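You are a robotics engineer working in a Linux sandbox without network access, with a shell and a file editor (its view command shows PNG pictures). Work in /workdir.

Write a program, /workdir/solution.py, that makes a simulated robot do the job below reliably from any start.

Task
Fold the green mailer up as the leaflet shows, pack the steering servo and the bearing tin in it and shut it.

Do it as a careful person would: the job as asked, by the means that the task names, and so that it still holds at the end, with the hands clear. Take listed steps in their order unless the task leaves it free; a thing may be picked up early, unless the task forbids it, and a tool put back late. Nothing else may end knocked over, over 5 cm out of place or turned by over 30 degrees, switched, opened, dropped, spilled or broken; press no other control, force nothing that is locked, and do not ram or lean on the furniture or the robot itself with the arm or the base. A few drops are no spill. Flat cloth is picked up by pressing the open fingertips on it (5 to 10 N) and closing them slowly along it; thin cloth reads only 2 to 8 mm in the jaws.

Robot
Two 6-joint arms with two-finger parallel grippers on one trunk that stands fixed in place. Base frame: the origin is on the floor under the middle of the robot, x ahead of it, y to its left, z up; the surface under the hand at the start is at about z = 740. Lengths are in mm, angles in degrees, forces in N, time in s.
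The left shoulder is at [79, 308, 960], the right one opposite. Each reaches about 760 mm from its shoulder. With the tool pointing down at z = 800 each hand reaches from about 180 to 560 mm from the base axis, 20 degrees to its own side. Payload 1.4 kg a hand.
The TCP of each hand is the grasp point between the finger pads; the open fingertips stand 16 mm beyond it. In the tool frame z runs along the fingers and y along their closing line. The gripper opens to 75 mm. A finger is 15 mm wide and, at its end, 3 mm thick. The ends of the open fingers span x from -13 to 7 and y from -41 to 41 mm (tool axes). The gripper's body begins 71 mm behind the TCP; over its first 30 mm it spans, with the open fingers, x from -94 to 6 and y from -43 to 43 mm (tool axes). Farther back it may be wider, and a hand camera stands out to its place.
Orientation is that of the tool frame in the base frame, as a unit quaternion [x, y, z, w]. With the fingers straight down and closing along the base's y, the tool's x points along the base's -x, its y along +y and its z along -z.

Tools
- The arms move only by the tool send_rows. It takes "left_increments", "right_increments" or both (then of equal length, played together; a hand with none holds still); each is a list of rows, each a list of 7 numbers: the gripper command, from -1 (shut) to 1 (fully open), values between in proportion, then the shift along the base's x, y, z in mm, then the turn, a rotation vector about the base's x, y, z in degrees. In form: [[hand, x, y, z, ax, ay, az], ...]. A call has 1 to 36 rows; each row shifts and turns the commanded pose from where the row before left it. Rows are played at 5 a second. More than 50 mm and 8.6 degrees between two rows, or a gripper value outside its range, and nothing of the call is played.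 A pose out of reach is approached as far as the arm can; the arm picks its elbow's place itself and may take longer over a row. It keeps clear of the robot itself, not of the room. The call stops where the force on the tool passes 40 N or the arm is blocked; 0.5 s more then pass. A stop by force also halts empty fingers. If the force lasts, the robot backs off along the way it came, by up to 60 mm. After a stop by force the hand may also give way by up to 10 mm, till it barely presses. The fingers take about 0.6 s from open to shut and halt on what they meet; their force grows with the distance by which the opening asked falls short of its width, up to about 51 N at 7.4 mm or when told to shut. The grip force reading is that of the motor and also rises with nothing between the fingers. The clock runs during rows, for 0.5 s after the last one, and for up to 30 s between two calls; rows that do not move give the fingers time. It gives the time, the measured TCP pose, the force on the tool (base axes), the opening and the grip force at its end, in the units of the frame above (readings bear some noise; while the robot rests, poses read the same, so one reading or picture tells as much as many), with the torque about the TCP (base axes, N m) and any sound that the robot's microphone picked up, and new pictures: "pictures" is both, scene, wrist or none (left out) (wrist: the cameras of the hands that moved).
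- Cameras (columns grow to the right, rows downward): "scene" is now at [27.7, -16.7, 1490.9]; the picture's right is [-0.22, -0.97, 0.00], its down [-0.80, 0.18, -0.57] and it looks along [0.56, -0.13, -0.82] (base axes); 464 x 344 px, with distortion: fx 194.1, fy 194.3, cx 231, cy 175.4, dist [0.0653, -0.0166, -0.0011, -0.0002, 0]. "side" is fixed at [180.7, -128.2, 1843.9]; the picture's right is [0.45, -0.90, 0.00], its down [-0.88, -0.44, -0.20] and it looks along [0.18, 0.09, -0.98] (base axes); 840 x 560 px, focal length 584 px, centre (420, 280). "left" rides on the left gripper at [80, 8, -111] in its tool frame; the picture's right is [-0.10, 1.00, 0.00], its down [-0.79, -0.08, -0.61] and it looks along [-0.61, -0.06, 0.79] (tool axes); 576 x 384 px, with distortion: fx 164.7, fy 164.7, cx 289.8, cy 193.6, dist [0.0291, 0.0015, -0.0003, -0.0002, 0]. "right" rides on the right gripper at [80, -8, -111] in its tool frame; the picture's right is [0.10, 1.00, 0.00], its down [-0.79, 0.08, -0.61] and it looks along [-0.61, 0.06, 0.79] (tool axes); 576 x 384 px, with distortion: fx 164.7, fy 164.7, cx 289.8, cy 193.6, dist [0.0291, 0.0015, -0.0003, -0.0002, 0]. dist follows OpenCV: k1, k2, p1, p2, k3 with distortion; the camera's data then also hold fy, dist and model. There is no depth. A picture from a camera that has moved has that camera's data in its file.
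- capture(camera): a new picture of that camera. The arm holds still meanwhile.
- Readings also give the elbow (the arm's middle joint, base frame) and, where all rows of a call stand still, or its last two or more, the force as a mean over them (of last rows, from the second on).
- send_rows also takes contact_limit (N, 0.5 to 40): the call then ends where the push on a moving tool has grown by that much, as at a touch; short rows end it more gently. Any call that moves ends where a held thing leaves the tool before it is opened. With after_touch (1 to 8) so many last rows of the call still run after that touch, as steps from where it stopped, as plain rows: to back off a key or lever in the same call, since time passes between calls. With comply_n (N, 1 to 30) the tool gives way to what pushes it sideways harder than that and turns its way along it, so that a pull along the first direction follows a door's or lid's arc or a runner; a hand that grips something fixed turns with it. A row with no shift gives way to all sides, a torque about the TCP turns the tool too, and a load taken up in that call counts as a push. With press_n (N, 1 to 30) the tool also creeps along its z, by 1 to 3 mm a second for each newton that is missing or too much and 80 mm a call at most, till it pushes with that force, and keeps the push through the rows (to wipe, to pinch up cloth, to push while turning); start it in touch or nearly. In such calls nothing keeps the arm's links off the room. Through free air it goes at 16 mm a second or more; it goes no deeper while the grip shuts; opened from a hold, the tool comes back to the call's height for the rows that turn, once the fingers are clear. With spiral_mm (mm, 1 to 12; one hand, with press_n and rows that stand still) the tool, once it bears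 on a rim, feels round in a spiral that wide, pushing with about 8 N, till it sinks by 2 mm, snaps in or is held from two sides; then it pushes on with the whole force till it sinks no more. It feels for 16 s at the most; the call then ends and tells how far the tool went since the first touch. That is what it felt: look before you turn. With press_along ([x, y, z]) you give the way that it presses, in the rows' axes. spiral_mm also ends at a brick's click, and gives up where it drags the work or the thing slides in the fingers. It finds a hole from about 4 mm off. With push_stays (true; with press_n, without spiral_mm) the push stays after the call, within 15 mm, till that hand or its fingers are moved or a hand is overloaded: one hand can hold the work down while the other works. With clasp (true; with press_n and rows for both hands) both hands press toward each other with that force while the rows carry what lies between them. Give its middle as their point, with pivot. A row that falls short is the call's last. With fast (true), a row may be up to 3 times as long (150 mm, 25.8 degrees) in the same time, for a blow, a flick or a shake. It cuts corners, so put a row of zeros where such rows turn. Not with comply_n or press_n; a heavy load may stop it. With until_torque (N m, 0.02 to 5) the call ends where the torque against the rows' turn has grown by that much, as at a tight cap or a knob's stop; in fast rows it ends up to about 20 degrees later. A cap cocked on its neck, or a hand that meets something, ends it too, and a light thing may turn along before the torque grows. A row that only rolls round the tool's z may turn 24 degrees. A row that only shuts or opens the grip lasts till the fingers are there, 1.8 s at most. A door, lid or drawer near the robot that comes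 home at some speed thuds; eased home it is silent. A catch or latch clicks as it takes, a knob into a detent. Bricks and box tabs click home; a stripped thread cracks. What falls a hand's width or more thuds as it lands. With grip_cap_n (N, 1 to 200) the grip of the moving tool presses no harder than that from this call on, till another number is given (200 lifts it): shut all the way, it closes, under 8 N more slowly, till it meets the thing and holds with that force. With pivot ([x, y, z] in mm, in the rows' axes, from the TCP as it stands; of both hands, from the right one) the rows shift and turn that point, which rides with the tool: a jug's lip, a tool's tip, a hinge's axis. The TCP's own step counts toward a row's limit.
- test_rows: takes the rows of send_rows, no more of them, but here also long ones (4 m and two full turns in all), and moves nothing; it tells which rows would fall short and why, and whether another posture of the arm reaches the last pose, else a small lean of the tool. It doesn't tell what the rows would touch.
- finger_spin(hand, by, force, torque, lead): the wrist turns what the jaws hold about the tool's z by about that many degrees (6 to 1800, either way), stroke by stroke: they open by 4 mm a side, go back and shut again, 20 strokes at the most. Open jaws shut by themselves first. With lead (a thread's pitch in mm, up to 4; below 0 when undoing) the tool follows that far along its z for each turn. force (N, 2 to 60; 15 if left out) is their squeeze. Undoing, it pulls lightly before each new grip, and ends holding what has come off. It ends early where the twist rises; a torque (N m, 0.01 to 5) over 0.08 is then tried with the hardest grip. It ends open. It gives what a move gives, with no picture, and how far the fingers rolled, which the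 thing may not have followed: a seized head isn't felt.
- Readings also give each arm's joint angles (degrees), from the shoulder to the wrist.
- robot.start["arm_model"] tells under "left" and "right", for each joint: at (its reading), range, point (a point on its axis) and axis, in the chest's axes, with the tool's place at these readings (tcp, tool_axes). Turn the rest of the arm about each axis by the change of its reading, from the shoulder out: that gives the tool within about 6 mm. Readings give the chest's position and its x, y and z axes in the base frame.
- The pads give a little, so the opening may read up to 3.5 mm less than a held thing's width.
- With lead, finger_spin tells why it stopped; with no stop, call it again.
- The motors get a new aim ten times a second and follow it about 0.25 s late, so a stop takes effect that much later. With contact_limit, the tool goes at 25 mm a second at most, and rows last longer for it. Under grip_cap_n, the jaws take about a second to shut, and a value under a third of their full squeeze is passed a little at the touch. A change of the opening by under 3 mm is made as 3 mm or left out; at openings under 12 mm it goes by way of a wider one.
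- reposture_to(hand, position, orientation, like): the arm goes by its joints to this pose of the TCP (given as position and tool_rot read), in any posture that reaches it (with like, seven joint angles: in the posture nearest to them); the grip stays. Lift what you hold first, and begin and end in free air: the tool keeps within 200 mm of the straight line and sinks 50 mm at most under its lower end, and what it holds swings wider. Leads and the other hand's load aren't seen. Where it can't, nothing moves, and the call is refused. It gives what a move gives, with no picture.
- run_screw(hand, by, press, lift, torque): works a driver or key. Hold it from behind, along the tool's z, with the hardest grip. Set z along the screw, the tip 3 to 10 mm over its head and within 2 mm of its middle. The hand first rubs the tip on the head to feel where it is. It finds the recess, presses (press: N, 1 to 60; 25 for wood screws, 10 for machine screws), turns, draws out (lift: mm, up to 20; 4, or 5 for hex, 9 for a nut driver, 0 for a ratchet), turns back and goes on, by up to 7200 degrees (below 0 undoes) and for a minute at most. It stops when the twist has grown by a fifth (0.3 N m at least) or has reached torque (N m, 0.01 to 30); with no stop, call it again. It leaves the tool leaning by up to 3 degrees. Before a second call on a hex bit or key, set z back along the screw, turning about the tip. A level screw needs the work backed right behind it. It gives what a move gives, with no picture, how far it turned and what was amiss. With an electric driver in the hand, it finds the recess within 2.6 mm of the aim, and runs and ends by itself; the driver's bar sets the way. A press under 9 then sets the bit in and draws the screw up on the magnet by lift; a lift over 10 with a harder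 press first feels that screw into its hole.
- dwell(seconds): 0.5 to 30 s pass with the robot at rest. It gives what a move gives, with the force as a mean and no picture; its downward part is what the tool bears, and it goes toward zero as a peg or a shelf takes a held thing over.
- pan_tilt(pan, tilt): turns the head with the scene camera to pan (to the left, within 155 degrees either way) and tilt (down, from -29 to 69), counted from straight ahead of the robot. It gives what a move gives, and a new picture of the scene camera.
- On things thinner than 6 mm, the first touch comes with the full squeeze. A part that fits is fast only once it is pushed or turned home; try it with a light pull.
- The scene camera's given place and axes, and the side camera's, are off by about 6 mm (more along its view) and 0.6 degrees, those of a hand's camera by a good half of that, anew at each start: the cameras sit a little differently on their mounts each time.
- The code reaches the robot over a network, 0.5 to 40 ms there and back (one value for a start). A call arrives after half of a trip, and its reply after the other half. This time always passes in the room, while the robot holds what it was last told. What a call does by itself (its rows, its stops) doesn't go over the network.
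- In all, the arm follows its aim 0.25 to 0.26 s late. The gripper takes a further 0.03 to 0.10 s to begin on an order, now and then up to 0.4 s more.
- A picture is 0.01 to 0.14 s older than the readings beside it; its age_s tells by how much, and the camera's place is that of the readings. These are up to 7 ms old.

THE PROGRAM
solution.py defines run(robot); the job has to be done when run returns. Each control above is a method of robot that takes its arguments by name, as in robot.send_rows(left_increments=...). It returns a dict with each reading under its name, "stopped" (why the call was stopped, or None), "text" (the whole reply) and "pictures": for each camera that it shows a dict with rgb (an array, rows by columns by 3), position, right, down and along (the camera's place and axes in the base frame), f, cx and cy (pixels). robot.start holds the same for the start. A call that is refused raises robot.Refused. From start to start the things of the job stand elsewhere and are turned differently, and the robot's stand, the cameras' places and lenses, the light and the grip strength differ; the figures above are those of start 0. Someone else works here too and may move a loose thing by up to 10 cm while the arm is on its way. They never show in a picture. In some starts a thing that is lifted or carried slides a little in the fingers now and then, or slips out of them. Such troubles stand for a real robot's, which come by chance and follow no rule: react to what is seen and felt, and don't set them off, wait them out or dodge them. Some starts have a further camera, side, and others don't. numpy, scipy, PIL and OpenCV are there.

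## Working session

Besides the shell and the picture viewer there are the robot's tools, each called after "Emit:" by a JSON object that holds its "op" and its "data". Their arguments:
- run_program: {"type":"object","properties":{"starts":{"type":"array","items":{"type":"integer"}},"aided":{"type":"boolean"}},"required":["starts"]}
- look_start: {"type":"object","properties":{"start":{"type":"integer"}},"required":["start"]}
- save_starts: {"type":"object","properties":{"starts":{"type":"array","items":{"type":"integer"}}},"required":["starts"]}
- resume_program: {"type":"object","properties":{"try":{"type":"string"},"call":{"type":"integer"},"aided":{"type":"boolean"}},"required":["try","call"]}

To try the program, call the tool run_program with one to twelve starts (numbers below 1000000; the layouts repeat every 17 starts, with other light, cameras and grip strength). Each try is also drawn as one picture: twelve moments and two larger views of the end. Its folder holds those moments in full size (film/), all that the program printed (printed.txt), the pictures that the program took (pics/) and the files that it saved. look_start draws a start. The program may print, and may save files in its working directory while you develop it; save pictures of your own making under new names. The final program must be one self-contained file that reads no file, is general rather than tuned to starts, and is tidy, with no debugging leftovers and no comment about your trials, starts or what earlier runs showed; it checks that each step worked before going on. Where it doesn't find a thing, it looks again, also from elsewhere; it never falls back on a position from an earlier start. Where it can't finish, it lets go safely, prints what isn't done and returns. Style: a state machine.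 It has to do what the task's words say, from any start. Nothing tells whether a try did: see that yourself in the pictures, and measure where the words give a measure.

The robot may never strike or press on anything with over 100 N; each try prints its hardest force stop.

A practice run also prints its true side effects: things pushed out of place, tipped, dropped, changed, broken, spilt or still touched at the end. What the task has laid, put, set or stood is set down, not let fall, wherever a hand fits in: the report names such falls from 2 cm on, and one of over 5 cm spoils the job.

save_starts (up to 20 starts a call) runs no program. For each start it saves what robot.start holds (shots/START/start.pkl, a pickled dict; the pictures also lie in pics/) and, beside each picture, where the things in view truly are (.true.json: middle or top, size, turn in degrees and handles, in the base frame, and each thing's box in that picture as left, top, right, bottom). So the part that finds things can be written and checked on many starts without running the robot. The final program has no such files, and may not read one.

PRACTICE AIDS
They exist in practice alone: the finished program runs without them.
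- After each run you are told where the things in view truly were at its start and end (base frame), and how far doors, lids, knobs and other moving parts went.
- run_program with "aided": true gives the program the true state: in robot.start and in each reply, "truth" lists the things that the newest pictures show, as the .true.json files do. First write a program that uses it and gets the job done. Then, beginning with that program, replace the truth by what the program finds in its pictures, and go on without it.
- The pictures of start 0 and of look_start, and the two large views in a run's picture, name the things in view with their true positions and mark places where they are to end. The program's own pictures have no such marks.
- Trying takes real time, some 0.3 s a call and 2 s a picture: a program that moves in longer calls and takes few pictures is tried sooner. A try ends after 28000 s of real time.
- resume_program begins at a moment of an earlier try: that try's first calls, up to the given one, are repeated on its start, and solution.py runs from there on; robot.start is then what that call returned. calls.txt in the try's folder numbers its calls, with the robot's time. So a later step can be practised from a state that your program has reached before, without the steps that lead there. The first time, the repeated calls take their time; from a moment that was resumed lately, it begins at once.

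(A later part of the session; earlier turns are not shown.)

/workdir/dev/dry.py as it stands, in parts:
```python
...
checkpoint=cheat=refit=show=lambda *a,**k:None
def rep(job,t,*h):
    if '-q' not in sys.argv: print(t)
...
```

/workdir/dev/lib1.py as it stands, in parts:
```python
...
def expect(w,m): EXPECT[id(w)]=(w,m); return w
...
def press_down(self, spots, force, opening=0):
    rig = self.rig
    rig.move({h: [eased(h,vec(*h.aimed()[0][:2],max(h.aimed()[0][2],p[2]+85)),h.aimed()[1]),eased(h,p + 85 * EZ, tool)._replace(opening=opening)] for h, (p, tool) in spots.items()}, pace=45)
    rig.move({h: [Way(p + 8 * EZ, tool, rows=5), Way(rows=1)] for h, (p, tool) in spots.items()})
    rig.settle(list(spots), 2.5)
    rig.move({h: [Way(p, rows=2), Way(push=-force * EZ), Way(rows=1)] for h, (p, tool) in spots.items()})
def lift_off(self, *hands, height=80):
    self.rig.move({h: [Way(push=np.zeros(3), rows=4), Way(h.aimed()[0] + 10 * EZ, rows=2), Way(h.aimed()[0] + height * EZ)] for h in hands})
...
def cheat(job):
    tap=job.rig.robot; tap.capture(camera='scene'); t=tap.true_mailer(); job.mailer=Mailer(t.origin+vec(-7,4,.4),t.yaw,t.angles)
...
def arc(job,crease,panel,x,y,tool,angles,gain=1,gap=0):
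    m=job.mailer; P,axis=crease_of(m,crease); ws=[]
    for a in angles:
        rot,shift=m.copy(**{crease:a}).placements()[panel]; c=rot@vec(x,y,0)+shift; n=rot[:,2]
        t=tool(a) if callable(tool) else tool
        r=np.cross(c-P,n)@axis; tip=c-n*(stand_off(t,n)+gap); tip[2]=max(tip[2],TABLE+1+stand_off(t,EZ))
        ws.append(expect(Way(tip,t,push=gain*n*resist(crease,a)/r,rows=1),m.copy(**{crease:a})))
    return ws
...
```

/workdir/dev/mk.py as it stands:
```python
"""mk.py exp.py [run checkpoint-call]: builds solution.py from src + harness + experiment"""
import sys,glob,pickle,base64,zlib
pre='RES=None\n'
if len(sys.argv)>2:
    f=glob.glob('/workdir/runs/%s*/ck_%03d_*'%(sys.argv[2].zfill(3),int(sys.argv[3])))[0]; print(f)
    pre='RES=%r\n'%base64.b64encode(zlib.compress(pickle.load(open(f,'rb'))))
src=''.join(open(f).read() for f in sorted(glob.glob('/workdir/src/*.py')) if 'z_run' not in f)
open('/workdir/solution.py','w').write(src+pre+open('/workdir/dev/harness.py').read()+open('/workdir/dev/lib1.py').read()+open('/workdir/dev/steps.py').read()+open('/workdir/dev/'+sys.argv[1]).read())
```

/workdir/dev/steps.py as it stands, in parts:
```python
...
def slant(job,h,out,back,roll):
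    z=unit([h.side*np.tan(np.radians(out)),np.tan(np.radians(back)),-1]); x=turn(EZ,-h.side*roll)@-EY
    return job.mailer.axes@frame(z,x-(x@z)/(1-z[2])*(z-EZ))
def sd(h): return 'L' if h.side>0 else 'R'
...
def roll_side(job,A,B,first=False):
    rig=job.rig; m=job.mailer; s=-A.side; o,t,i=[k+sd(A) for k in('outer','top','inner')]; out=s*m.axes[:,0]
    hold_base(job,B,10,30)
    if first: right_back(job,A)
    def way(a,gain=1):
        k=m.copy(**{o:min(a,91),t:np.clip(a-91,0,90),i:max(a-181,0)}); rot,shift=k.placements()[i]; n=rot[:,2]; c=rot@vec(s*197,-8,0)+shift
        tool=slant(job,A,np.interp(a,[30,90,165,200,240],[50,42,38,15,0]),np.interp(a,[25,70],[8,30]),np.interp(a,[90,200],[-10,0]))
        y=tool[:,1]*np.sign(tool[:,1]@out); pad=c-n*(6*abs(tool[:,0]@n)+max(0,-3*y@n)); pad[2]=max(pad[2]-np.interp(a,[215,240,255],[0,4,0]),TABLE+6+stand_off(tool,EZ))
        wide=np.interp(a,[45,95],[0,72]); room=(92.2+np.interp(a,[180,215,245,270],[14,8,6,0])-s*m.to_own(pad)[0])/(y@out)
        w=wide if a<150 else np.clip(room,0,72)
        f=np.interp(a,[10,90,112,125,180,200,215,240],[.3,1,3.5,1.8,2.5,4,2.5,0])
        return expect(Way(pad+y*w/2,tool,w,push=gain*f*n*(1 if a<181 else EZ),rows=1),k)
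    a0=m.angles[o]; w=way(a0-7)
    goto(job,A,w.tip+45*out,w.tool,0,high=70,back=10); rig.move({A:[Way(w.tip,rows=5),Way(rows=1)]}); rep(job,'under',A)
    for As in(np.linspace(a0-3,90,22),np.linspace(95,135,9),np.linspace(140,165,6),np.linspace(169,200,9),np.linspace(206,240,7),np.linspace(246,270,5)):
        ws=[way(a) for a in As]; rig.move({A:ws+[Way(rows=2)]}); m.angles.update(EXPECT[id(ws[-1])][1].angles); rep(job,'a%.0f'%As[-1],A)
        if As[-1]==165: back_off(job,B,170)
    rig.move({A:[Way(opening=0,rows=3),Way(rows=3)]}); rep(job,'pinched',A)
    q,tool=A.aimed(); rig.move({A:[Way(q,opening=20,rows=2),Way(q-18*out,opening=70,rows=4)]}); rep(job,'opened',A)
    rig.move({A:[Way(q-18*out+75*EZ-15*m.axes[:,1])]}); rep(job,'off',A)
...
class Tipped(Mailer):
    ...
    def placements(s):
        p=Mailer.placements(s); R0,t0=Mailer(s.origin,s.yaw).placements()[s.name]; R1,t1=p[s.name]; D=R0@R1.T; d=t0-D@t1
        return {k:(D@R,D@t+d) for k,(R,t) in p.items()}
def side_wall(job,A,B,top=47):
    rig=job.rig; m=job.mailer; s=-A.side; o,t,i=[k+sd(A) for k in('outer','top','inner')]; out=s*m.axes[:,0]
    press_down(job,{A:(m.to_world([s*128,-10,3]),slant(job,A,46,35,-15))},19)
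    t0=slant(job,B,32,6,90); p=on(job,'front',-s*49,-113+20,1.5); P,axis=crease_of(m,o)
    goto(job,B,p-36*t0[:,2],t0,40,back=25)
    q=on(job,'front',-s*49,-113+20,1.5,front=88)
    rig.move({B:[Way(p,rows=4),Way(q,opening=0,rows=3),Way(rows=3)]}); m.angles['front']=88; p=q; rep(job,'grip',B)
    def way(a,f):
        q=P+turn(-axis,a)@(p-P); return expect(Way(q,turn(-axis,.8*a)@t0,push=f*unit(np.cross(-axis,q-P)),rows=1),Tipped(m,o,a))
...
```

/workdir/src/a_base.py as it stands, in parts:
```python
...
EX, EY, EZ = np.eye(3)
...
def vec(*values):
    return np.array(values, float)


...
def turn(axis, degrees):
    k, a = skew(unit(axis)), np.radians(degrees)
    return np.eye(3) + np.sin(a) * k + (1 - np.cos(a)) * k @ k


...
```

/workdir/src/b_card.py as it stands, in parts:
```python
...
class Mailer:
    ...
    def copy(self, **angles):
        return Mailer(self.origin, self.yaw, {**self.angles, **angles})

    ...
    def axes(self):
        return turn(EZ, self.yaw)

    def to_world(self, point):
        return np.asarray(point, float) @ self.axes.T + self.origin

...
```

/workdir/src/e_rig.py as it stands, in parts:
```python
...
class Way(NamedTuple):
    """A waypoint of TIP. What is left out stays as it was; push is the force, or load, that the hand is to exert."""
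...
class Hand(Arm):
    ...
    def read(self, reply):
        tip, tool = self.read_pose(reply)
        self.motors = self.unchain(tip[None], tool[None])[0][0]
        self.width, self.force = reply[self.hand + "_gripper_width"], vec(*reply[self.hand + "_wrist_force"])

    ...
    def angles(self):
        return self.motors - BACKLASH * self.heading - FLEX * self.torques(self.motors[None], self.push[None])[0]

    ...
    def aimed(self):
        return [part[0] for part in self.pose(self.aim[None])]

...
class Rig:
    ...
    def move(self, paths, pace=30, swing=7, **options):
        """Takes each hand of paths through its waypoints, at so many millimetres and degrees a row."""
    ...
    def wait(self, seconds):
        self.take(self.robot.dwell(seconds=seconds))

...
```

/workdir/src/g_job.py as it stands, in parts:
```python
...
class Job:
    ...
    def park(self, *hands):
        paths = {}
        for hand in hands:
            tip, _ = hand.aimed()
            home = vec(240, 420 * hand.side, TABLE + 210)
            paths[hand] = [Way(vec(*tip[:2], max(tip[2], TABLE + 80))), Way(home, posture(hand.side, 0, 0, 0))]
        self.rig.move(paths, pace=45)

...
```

```bash
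cd /workdir && cat >> dev/steps.py <<'E'
def soft(job,paths,**o):
    try: job.rig.move(paths,**o)
    except Trouble as e:
        print('  soft',str(e)[:70])
        if 'left the tool' not in str(e): raise
        job.rig.move({h:[Way(rows=1)] for h in paths})
def corner(k,name,x,y,tool,gap,widest=60,force=0):
    "one finger on the flap's outer face, the other behind the lid"
    pl=k.placements(); rot,shift=pl[name]; n=rot[:,2]; c=rot@vec(x,y,0)+shift; lr,ls=pl['lid']; ln=lr[:,2]
    yb=-tool[:,1]*np.sign(tool[:,1]@ln); pad=c-n*(6*abs(tool[:,0]@n)+max(0,-3*yb@n))
    w=min(widest,((pad-ls)@ln+gap+6*abs(tool[:,0]@ln))/-(yb@ln))
    return expect(Way(pad+yb*w/2,tool,w,push=force*n,rows=1),k)
def fold_wing(job,A,B,top=151):
    rig=job.rig; m=job.mailer; s=-A.side; name='wing'+sd(A); out=s*m.axes[:,0]
    press_down(job,{B:(m.to_world([0,12,3]),slant(job,B,20,17,90))},15)
    def way(a,gain=1):
        return corner(m.copy(**{name:a}),name,s*115,174,slant(job,A,58,0,90),np.interp(a,[0,85,110,130],[45,20,10,0]),force=gain*np.interp(a,[0,15,30,110,130],[0,4,2,3,0]))
    w=way(-14,0)
    rig.move({A:[Way(w.tip+70*out+vec(-60,0,30),w.tool,w.opening),Way(w.tip+50*out),Way(w.tip,rows=4),Way(rows=1)]}); rep(job,'at',A)
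    for As in(np.arange(-8,41,4),np.arange(46,107,6),np.linspace(111,top,9)):
        soft(job,{A:[way(a) for a in As]+[Way(rows=2)]}); m.angles[name]=As[-1]; rep(job,name+'%.0f'%As[-1],A)
    rig.wait(15)
    ws=[way(a,0) for a in np.arange(top-8,69,-12)]
    soft(job,{A:ws+[Way(ws[-1].tip+70*out+10*EZ)]}); m.angles[name]=90; rep(job,'off',A)
    p,t=B.aimed(); rig.move({B:[Way(push=np.zeros(3),rows=3),Way(p+vec(-25,0,75)),Way(p+vec(-70,150*B.side,110))]})
def shut(job,A,B,fold=124,down=68):
    rig=job.rig; m=job.mailer; s=-A.side; out=s*m.axes[:,0]; X=m.axes[:,0]; t0=slant(job,A,58,0,90); b0=m.angles['lid']
    def held(lid,phi,push=0):
        k=m.copy(lid=lid,tuck=phi); rot,shift=k.placements()['tuck']
        return expect(Way(rot@vec(s*50,249,1.5)+shift,turn(X,k.angles['back']-90+lid+.95*phi)@t0,push=-push*EZ,rows=1),k)
    w=held(b0,0)
    rig.move({A:[Way(w.tip+80*out+vec(-40,0,35),w.tool,40),Way(w.tip-40*w.tool[:,2]),Way(w.tip,rows=4),Way(opening=0,rows=2),Way(rows=3)]}); rep(job,'grip',A)
    soft(job,{A:[held(b0+np.interp(a,[0,15,40],[0,7,2]),a,np.interp(a,[0,8],[0,4])) for a in np.arange(4,69,4)]+[Way(rows=2)]}); rep(job,'twisted',A)
    rig.wait(6)
    ws=[held(b0,a) for a in(58,48,38)]; w=ws[-1]
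    soft(job,{A:ws+[Way(opening=25,rows=2),Way(w.tip-45*w.tool[:,2])]}); m.angles['tuck']=33; rep(job,'off',A)
    def way(lid,a,gain=1,dn=0):
        k=m.copy(lid=lid,tuck=a); w=corner(k,'tuck',s*45,250,turn(X,lid-np.interp(a,[60,120],[0,22]))@t0,np.interp(a,[40,85,110],[25,10,0]),force=gain*np.interp(a,[30,50,95,115],[0,2,3.5,0]))
        return expect(w._replace(push=w.push-dn*EZ),k)
    w=way(b0,15,0)
    rig.move({A:[Way(w.tip+50*out+20*EZ,w.tool,w.opening),Way(w.tip,rows=5),Way(rows=1)]}); rep(job,'at',A)
    for As in(np.arange(20,81,6),np.linspace(85,fold,9)):
        soft(job,{A:[way(b0,a,dn=np.interp(a,[100,fold],[0,4])) for a in As]+[Way(rows=2)]}); m.angles['tuck']=As[-1]; rep(job,'tuck%.0f'%As[-1],A)
    for Bs in(np.linspace(b0+3,36,10),np.linspace(40,down,9)):
        ws=[]
        for b in Bs:
            w=way(b,fold,dn=np.interp(b,[25,50],[6,1])); k=EXPECT[id(w)][1]; ws.append(expect(w._replace(push=w.push+np.interp(b,[3,16,28],[0,2.8,1])*k.placements()['lid'][0][:,2]),k))
        soft(job,{A:ws+[Way(rows=2)]}); m.angles['lid']=b; rep(job,'lid%.0f'%b,A)
    tb=slant(job,B,50,0,90); ws=arc(job,'lid','lid',-s*35,180,tb,[down-8,down-4,down])
    rig.move({B:[Way(ws[0].tip-60*out+50*EZ,tb,0),Way(ws[0].tip,rows=4)]+ws+[Way(rows=1)]}); rep(job,'on',B)
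    p,t=A.aimed(); soft(job,{A:[Way(p-12*t[:,2],opening=A.opening+5,push=np.zeros(3),rows=3),Way(p-50*t[:,2],opening=A.opening+8,rows=5),Way(p-90*t[:,2]+30*EZ)]}); m.angles['tuck']=100; rep(job,'out',A)
    rig.move({B:arc(job,'lid','lid',-s*35,180,tb,np.arange(down+2,91,3),gain=2)+[Way(push=-10*EZ),Way(rows=2)]}); m.angles['lid']=90; rep(job,'pressed',B)
    rig.wait(15); lift_off(job,B); rep(job,'shut',B)
E
python3 - <<'E'
s=open('/workdir/dev/steps.py').read()
a=s.index('def side_wall'); t=s[a:]
t=t.replace("ws=[way(a) for a in As]; rig.move({A:ws+[Way(rows=2)]}); m.angles.update(EXPECT","ws=[way(a) for a in As]; soft(job,{A:ws+[Way(rows=2)]}); m.angles.update(EXPECT",1)
t=t.replace("rig.move({A:[Way(opening=0,rows=3),Way(rows=3)]}); rep(job,'pinched',A)","soft(job,{A:[Way(opening=0,rows=1),Way(rows=4)]}); rep(job,'pinched',A)\n    soft(job,{A:[Way(push=-12*EZ),Way(rows=2),Way(push=np.zeros(3))]}); rep(job,'pushed',A)",1)
open('/workdir/dev/steps.py','w').write(s[:a]+t)
E
cat > dev/x20.py <<'E'
def experiment(job):
    L,R=job.left,job.right
    side_wall(job,R,L); job.park(L,R); cheat(job); checkpoint(job,'rollR')
    side_wall(job,L,R); job.park(L,R); cheat(job); checkpoint(job,'rollL')
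    fold_wing(job,R,L); job.park(L,R); cheat(job); checkpoint(job,'wingR')
    fold_wing(job,L,R); job.park(L,R); cheat(job); checkpoint(job,'wingL')
    shut(job,R,L); job.park(L,R); cheat(job); checkpoint(job,'shut')
E
python3 dev/mk.py x20.py 35 277 && python3 dev/dry.py -q | grep -v side_wall
```

```text
/workdir/runs/035_start15/ck_277_earsL.pkl
   fold_wing>press_down:744 n6 L.front 4@4
   fold_wing>press_down:746 n7 L.front 4@1
   fold_wing:1030 n23 L.front 4@0
   fold_wing>soft:1013 n15 L.front 4@0
   fold_wing>soft:1013 n13 L.front 4@0; L.wingR 2@10; pair 44@10
   fold_wing>soft:1013 n11 L.front 4@0; L.wingR 0@0; R.lid 0@4; R.tuck 0@4; R.wingR 0@4; pair 39@6
   fold_wing>soft:1013 n10 L.front 4@0; L.wingR 0@2; R.lid 0@0; R.tuck 0@0; R.wingR 0@1; pair 39@0
   fold_wing:1036 n12 L.front 4@0
   fold_wing>press_down:744 n6 R.front 4@4
   fold_wing>press_down:746 n7 R.front 3@1
   fold_wing:1030 n23 R.front 3@0
   fold_wing>soft:1013 n15 R.front 3@0
   fold_wing>soft:1013 n13 R.front 3@0; R.wingL 2@10
   fold_wing>soft:1013 n11 L.lid 0@4; L.tuck 0@4; L.wingL 0@4; R.front 3@0; R.wingL 0@0
   fold_wing>soft:1013 n10 L.lid 0@0; L.tuck 0@0; L.wingL 0@1; R.front 3@0; R.wingL 0@2
   fold_wing:1036 n12 R.front 3@0
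   shut:1043 n27 R.tuck 8@23
   shut>soft:1013 n19 R.tuck 8@0
   shut>soft:1013 n7 R.tuck 8@2
   shut>soft:1013 n13 R.tuck 5@0
   shut>soft:1013 n11 R.lid 3@5; R.tuck 6@4; R.wingR 5@5
   shut>soft:1013 n12 R.lid 4@2; R.wingR 6@3
   shut>soft:1013 n11 R.body 23@8; R.lid 4@0; R.wingR 6@0
   shut:1061 n23 R.lid 0@20; R.tuck 2@19; R.wingR 1@19
   shut>soft:1013 n10 R.J3 5@8; R.lid 5@0; R.wingR 7@0
```

```bash
cd /workdir && ls
```

```text
dev
pics
runs
shots
solution.py
src
start0
tmp
```

```bash
cd /workdir && cat src/a_base.py src/b_card.py src/c_arm.py
```

```text
from typing import NamedTuple

import cv2
import numpy as np
from numpy.linalg import norm
from scipy.optimize import least_squares
from scipy.spatial.transform import Rotation

HANDS = ("left", "right")
EX, EY, EZ = np.eye(3)
FIELD = ((0, 900), (-750, 750))  # the part of the room that is searched, in x and y


def vec(*values):
    return np.array(values, float)


def unit(v):
    return np.asarray(v, float) / norm(v)


def skew(v):
    return np.array([[0, -v[2], v[1]], [v[2], 0, -v[0]], [-v[1], v[0], 0]])


def turn(axis, degrees):
    k, a = skew(unit(axis)), np.radians(degrees)
    return np.eye(3) + np.sin(a) * k + (1 - np.cos(a)) * k @ k


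def from_rotvec(degrees):
    return Rotation.from_rotvec(np.radians(degrees)).as_matrix()


def to_rotvec(matrix):
    return np.degrees(Rotation.from_matrix(matrix).as_rotvec())


def wrap(degrees):
    return (degrees + 180) % 360 - 180


def frame(z, x):
    """Tool axes with the fingers along z and the camera's side toward x."""
    z = unit(z)
    x = unit(np.asarray(x, float) - z * np.dot(x, z))
    return np.column_stack([x, np.cross(z, x), z])


# ------------------------------------------------------------------ the mailer
# Its own frame: x along the base to the right, y toward the lid, z up from the table.

CARD = 3.0


def mirrored(half):
    return half + [(-x, y) for x, y in reversed(half)]


def build_panels():
    """name: (parent, point on the crease, crease axis, outline in the flat blank)"""
    corner = [(52.5 + 22 * np.cos(a), 248.5 + 22 * np.sin(a)) for a in np.radians([0, 22, 45, 68, 90])]
    notch = [(10.5, -113), (9.1, -107.8), (5.2, -103.9)]
    panels = {
        "base": (None, (0, 0), EX, mirrored([(90.7, -54), (90.7, 54)])),
        "front": ("base", (0, -54), -EX, mirrored([(0.1, -102.5)] + notch[::-1] + [(87.4, -113), (87.4, -54)])),
        "back": ("base", (0, 54), EX, mirrored([(87.4, 54), (87.4, 113)])),
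        "lid": ("back", (0, 113), EX, mirrored([(79.2, 113), (79.2, 217.5)])),
        "tuck": ("lid", (0, 217.5), EX, mirrored([(74.5, 217.5)] + corner)),
    }
    ear = [(87.4, 57), (133, 57), (137, 61), (137, 96), (112, 110), (87.4, 111)]
    wing = [(79.2, 116), (90, 118), (102, 125.5), (115, 139), (129, 160), (129, 193), (79.2, 210.5)]
    for s, side in ((1, "R"), (-1, "L")):
        parts = {
            "outer": ("base", 90.7, [(90.7, -54.5), (149.9, -54.5), (149.9, 54.5), (90.7, 54.5)]),
            "top": ("outer" + side, 149.9, [(149.9, -51), (156.6, -51), (156.6, 51), (149.9, 51)]),
            "inner": ("top" + side, 156.6, [(156.6, -51), (214, -48), (214, 48), (156.6, 51)]),
            "front_ear": ("front", 87.4, [(x, -y) for x, y in reversed(ear)]),
            "back_ear": ("back", 87.4, ear),
            "wing": ("lid", 79.2, wing),
        }
        for name, (parent, x, outline) in parts.items():
            panels[name + side] = (parent, (s * x, 0), -s * EY, [(s * a, b) for a, b in outline[::s]])
    return panels


PANELS = build_panels()
NAMES = list(PANELS)
CREASES = NAMES[1:]


def lineage(name):
    return [] if name == "base" else lineage(PANELS[name][0]) + [name]


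def sample_outline(outline, pitch):
    """Points along an outline and the direction of the edge at each."""
    points, tangents = [], []
    for a, b in zip(outline, outline[1:] + outline[:1]):
        a, b = vec(*a, 0), vec(*b, 0)
        n = max(1, round(norm(b - a) / pitch))
        points += [a + (b - a) * (i + 0.5) / n for i in range(n)]
        tangents += [unit(b - a)] * n
    return np.array(points), np.array(tangents)


def fine_outline(outline):
    points = []
    for a, b in zip(outline, outline[1:] + outline[:1]):
        n = int(np.hypot(b[0] - a[0], b[1] - a[1]) // 25) + 1
        points += list(np.linspace(vec(*a, 0), vec(*b, 0), n, endpoint=False))
    return np.array(points)


EDGES = {name: sample_outline(panel[3], 4.0) for name, panel in PANELS.items()}
OUTLINES = {name: fine_outline(panel[3]) for name, panel in PANELS.items()}


class Mailer:
    """Where the mailer lies and how far each crease is folded."""

    def __init__(self, origin, yaw, angles=None):
        self.origin, self.yaw = np.array(origin, float), float(yaw)
        self.angles = dict(angles or dict.fromkeys(CREASES, 0.0))

    def copy(self, **angles):
        return Mailer(self.origin, self.yaw, {**self.angles, **angles})

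    @property
    def axes(self):
        return turn(EZ, self.yaw)

    def to_world(self, point):
        return np.asarray(point, float) @ self.axes.T + self.origin

    def to_own(self, point):
        return (np.asarray(point, float) - self.origin) @ self.axes

    def placements(self):
        """For each panel the rotation and shift that take the flat blank to the world."""
        placed = {"base": (self.axes, self.origin)}
        for name in CREASES:
            parent, point, axis, _ = PANELS[name]
            rot, shift = placed[parent]
            fold, pivot = turn(axis, self.angles[name]), vec(*point, CARD / 2)
            placed[name] = (rot @ fold, shift + rot @ (pivot - fold @ pivot))
        return placed


# ------------------------------------------------------------------ the arms

JOINTS = [0, 1, 3, 4, 5, 6]
SOFTNESS = np.degrees(1 / vec(80, 80, 80, 15, 15, 10))  # degrees that a motor gives for each N m
FLEX = vec(0.04, 0.04, 0.04, 0.6, 0.5, 0.6)  # and the joint beyond the motor
DEADBAND = vec(0.37, 1.05, 0.86, 0.95, 0.92, 0.72)  # degrees that a joint trails by friction
BACKLASH = vec(0.2, 0.08, 0.04, 0.07, 0.07, 0.09)
TIP = vec(-1, 0, 16)  # midway between the fingertips, in the tool frame

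# How an arm truly stands: joint offsets, sag of joints 2, 4 and 5, shift and tilt of the
# shoulder, shift and turn of the hand's camera. What is expected, and how far it may be off.
ERRORS_EXPECTED = vec(*[0] * 6, 0.07, 0.35, -0.45, 0, 0, 0, 0, -0.2, *[0] * 6)
ERRORS_SPREAD = vec(1, 1, 1, 4, 3, 4, 0.03, 0.2, 0.2, 20, 4, 4, 0.15, 0.2, 3, 3, 3, 0.3, 0.3, 0.3)


def turns(axis, degrees):
    k, a = skew(axis), np.radians(degrees)[:, None, None]
    return np.eye(3) + np.sin(a) * k + (1 - np.cos(a)) * (k @ k)


class Arm:
    """Kinematics of one arm. Joint angles come as rows; poses are those of TIP."""

    def __init__(self, hand, start):
        model, chest = start["arm_model"][hand], vec(*start["chest position"])
        self.hand = hand
        self.at = vec(*model["at"])[JOINTS]
        self.limits = np.array(model["range"])[JOINTS]
        self.points = np.array(model["point"])[JOINTS] + chest
        self.axes = [unit(a) for a in np.array(model["axis"])[JOINTS]]
        self.tool = Rotation.from_matrix(np.transpose(model["tool_axes"])).as_matrix()
        self.tip = model["tcp"] + chest + self.tool @ TIP
        tip, axes = self.read_pose(start)
        camera = View(start["pictures"][hand])
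        self.mount = axes.T @ (camera.position - tip), axes.T @ camera.axes
        self.errors = ERRORS_EXPECTED.copy()

    def read_pose(self, reply):
        axes = Rotation.from_quat(reply[self.hand + "_tool_rot"]).as_matrix()
        return reply[self.hand + "_position"] + axes @ TIP, axes

    def chain(self, q):
        """Tip, tool axes, and each joint's place and axis for an arm without errors."""
        rot, shift = np.tile(np.eye(3), (len(q), 1, 1)), np.zeros((len(q), 3))
        places, axes = [], []
        for point, axis, angle in zip(self.points, self.axes, (q - self.at).T):
            places.append(rot @ point + shift)
            axes.append(rot @ axis)
            rot = rot @ turns(axis, angle)
            shift = places[-1] - rot @ point
        return rot @ self.tip + shift, rot @ self.tool, np.stack(places, 1), np.stack(axes, 1)

    def unchain(self, tips, tools):
        """Joint angles for poses of an arm without errors, and the room left to the joints' ends."""
        q = np.tile(vec(0, 35, 85, 55, 90, 0), (len(tips), 1))
        out = tips - 150 * tools[:, :, 2] - self.points[0]
        q[:, 0] = np.degrees(np.arctan2(out[:, 1], out[:, 0])) * self.axes[0][2]
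        for _ in range(60):
            tip, tool, places, axes = self.chain(q)
            miss = np.hstack([tips - tip, 200 * np.radians(to_rotvec(tools @ tool.transpose(0, 2, 1)))])
            if abs(miss).max() < 0.01:
                break
            jac = np.concatenate([np.cross(axes, tip[:, None] - places), 200 * axes], 2)
            normal = jac @ jac.transpose(0, 2, 1) + 25 * np.eye(6)
            step = np.degrees(np.linalg.solve(normal, jac @ miss[..., None]))[..., 0]
            q += step / np.maximum(1, abs(step).max(1, keepdims=True) / 20)
        q[:, 5] = wrap(q[:, 5])
        room = np.minimum(q - self.limits[:, 0], self.limits[:, 1] - q).min(1)
        return q, np.where(abs(miss).max(1) < 0.5, room, -99)

    def sag(self, q):
        tip, tool, places, axes = self.chain(q)
        middles = np.concatenate([(places[:, 1:5] + places[:, 2:]) / 2, (tip + tool @ vec(-40, 0, -106))[:, None]], 1)
        weights = vec(1.5, 1, 0.45, 0.4, 0.7)[:, None] * -9.81e-3 * EZ
        bent = np.zeros_like(q)
        for j, give in zip((1, 3, 4), self.errors[6:9]):
            moment = np.cross(middles[:, j - 1:] - places[:, j, None], weights[j - 1:]).sum(1)
            bent[:, j] = give * (moment * axes[:, j]).sum(1)
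        return bent

    def shoulder(self):
        tilt = from_rotvec([*self.errors[12:14], 0])
        return tilt, self.errors[9:12] + self.points[0] - tilt @ self.points[0]

    def pose(self, q):
        """Where the hand truly is at these motor angles."""
        tip, tool, _, _ = self.chain(q + self.errors[:6] + self.sag(q))
        tilt, shift = self.shoulder()
        return tip @ tilt.T + shift, tilt @ tool

    def camera(self, q):
        tip, tool = self.pose(q)
        return tip + tool @ (self.mount[0] + self.errors[14:17]), tool @ from_rotvec(self.errors[17:]) @ self.mount[1]

    def solve(self, tips, tools):
        """Motor angles that truly put the hand at these poses, and the room left to the joints' ends."""
        tilt, shift = self.shoulder()
        q, room = self.unchain((np.array(tips) - shift) @ tilt, tilt.T @ np.array(tools))
        q = q - self.errors[:6] - self.sag(q)
        return q, np.where(room > -99, np.minimum(q - self.limits[:, 0], self.limits[:, 1] - q).min(1), room)

    def torques(self, q, loads):
        """What each joint has to exert, in N m, for the tip to exert these forces and moments."""
        tip, _, places, axes = self.chain(q)
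        return (np.concatenate([np.cross(axes, tip[:, None] - places), axes], 2) @ loads[..., None])[..., 0] / 1000
```

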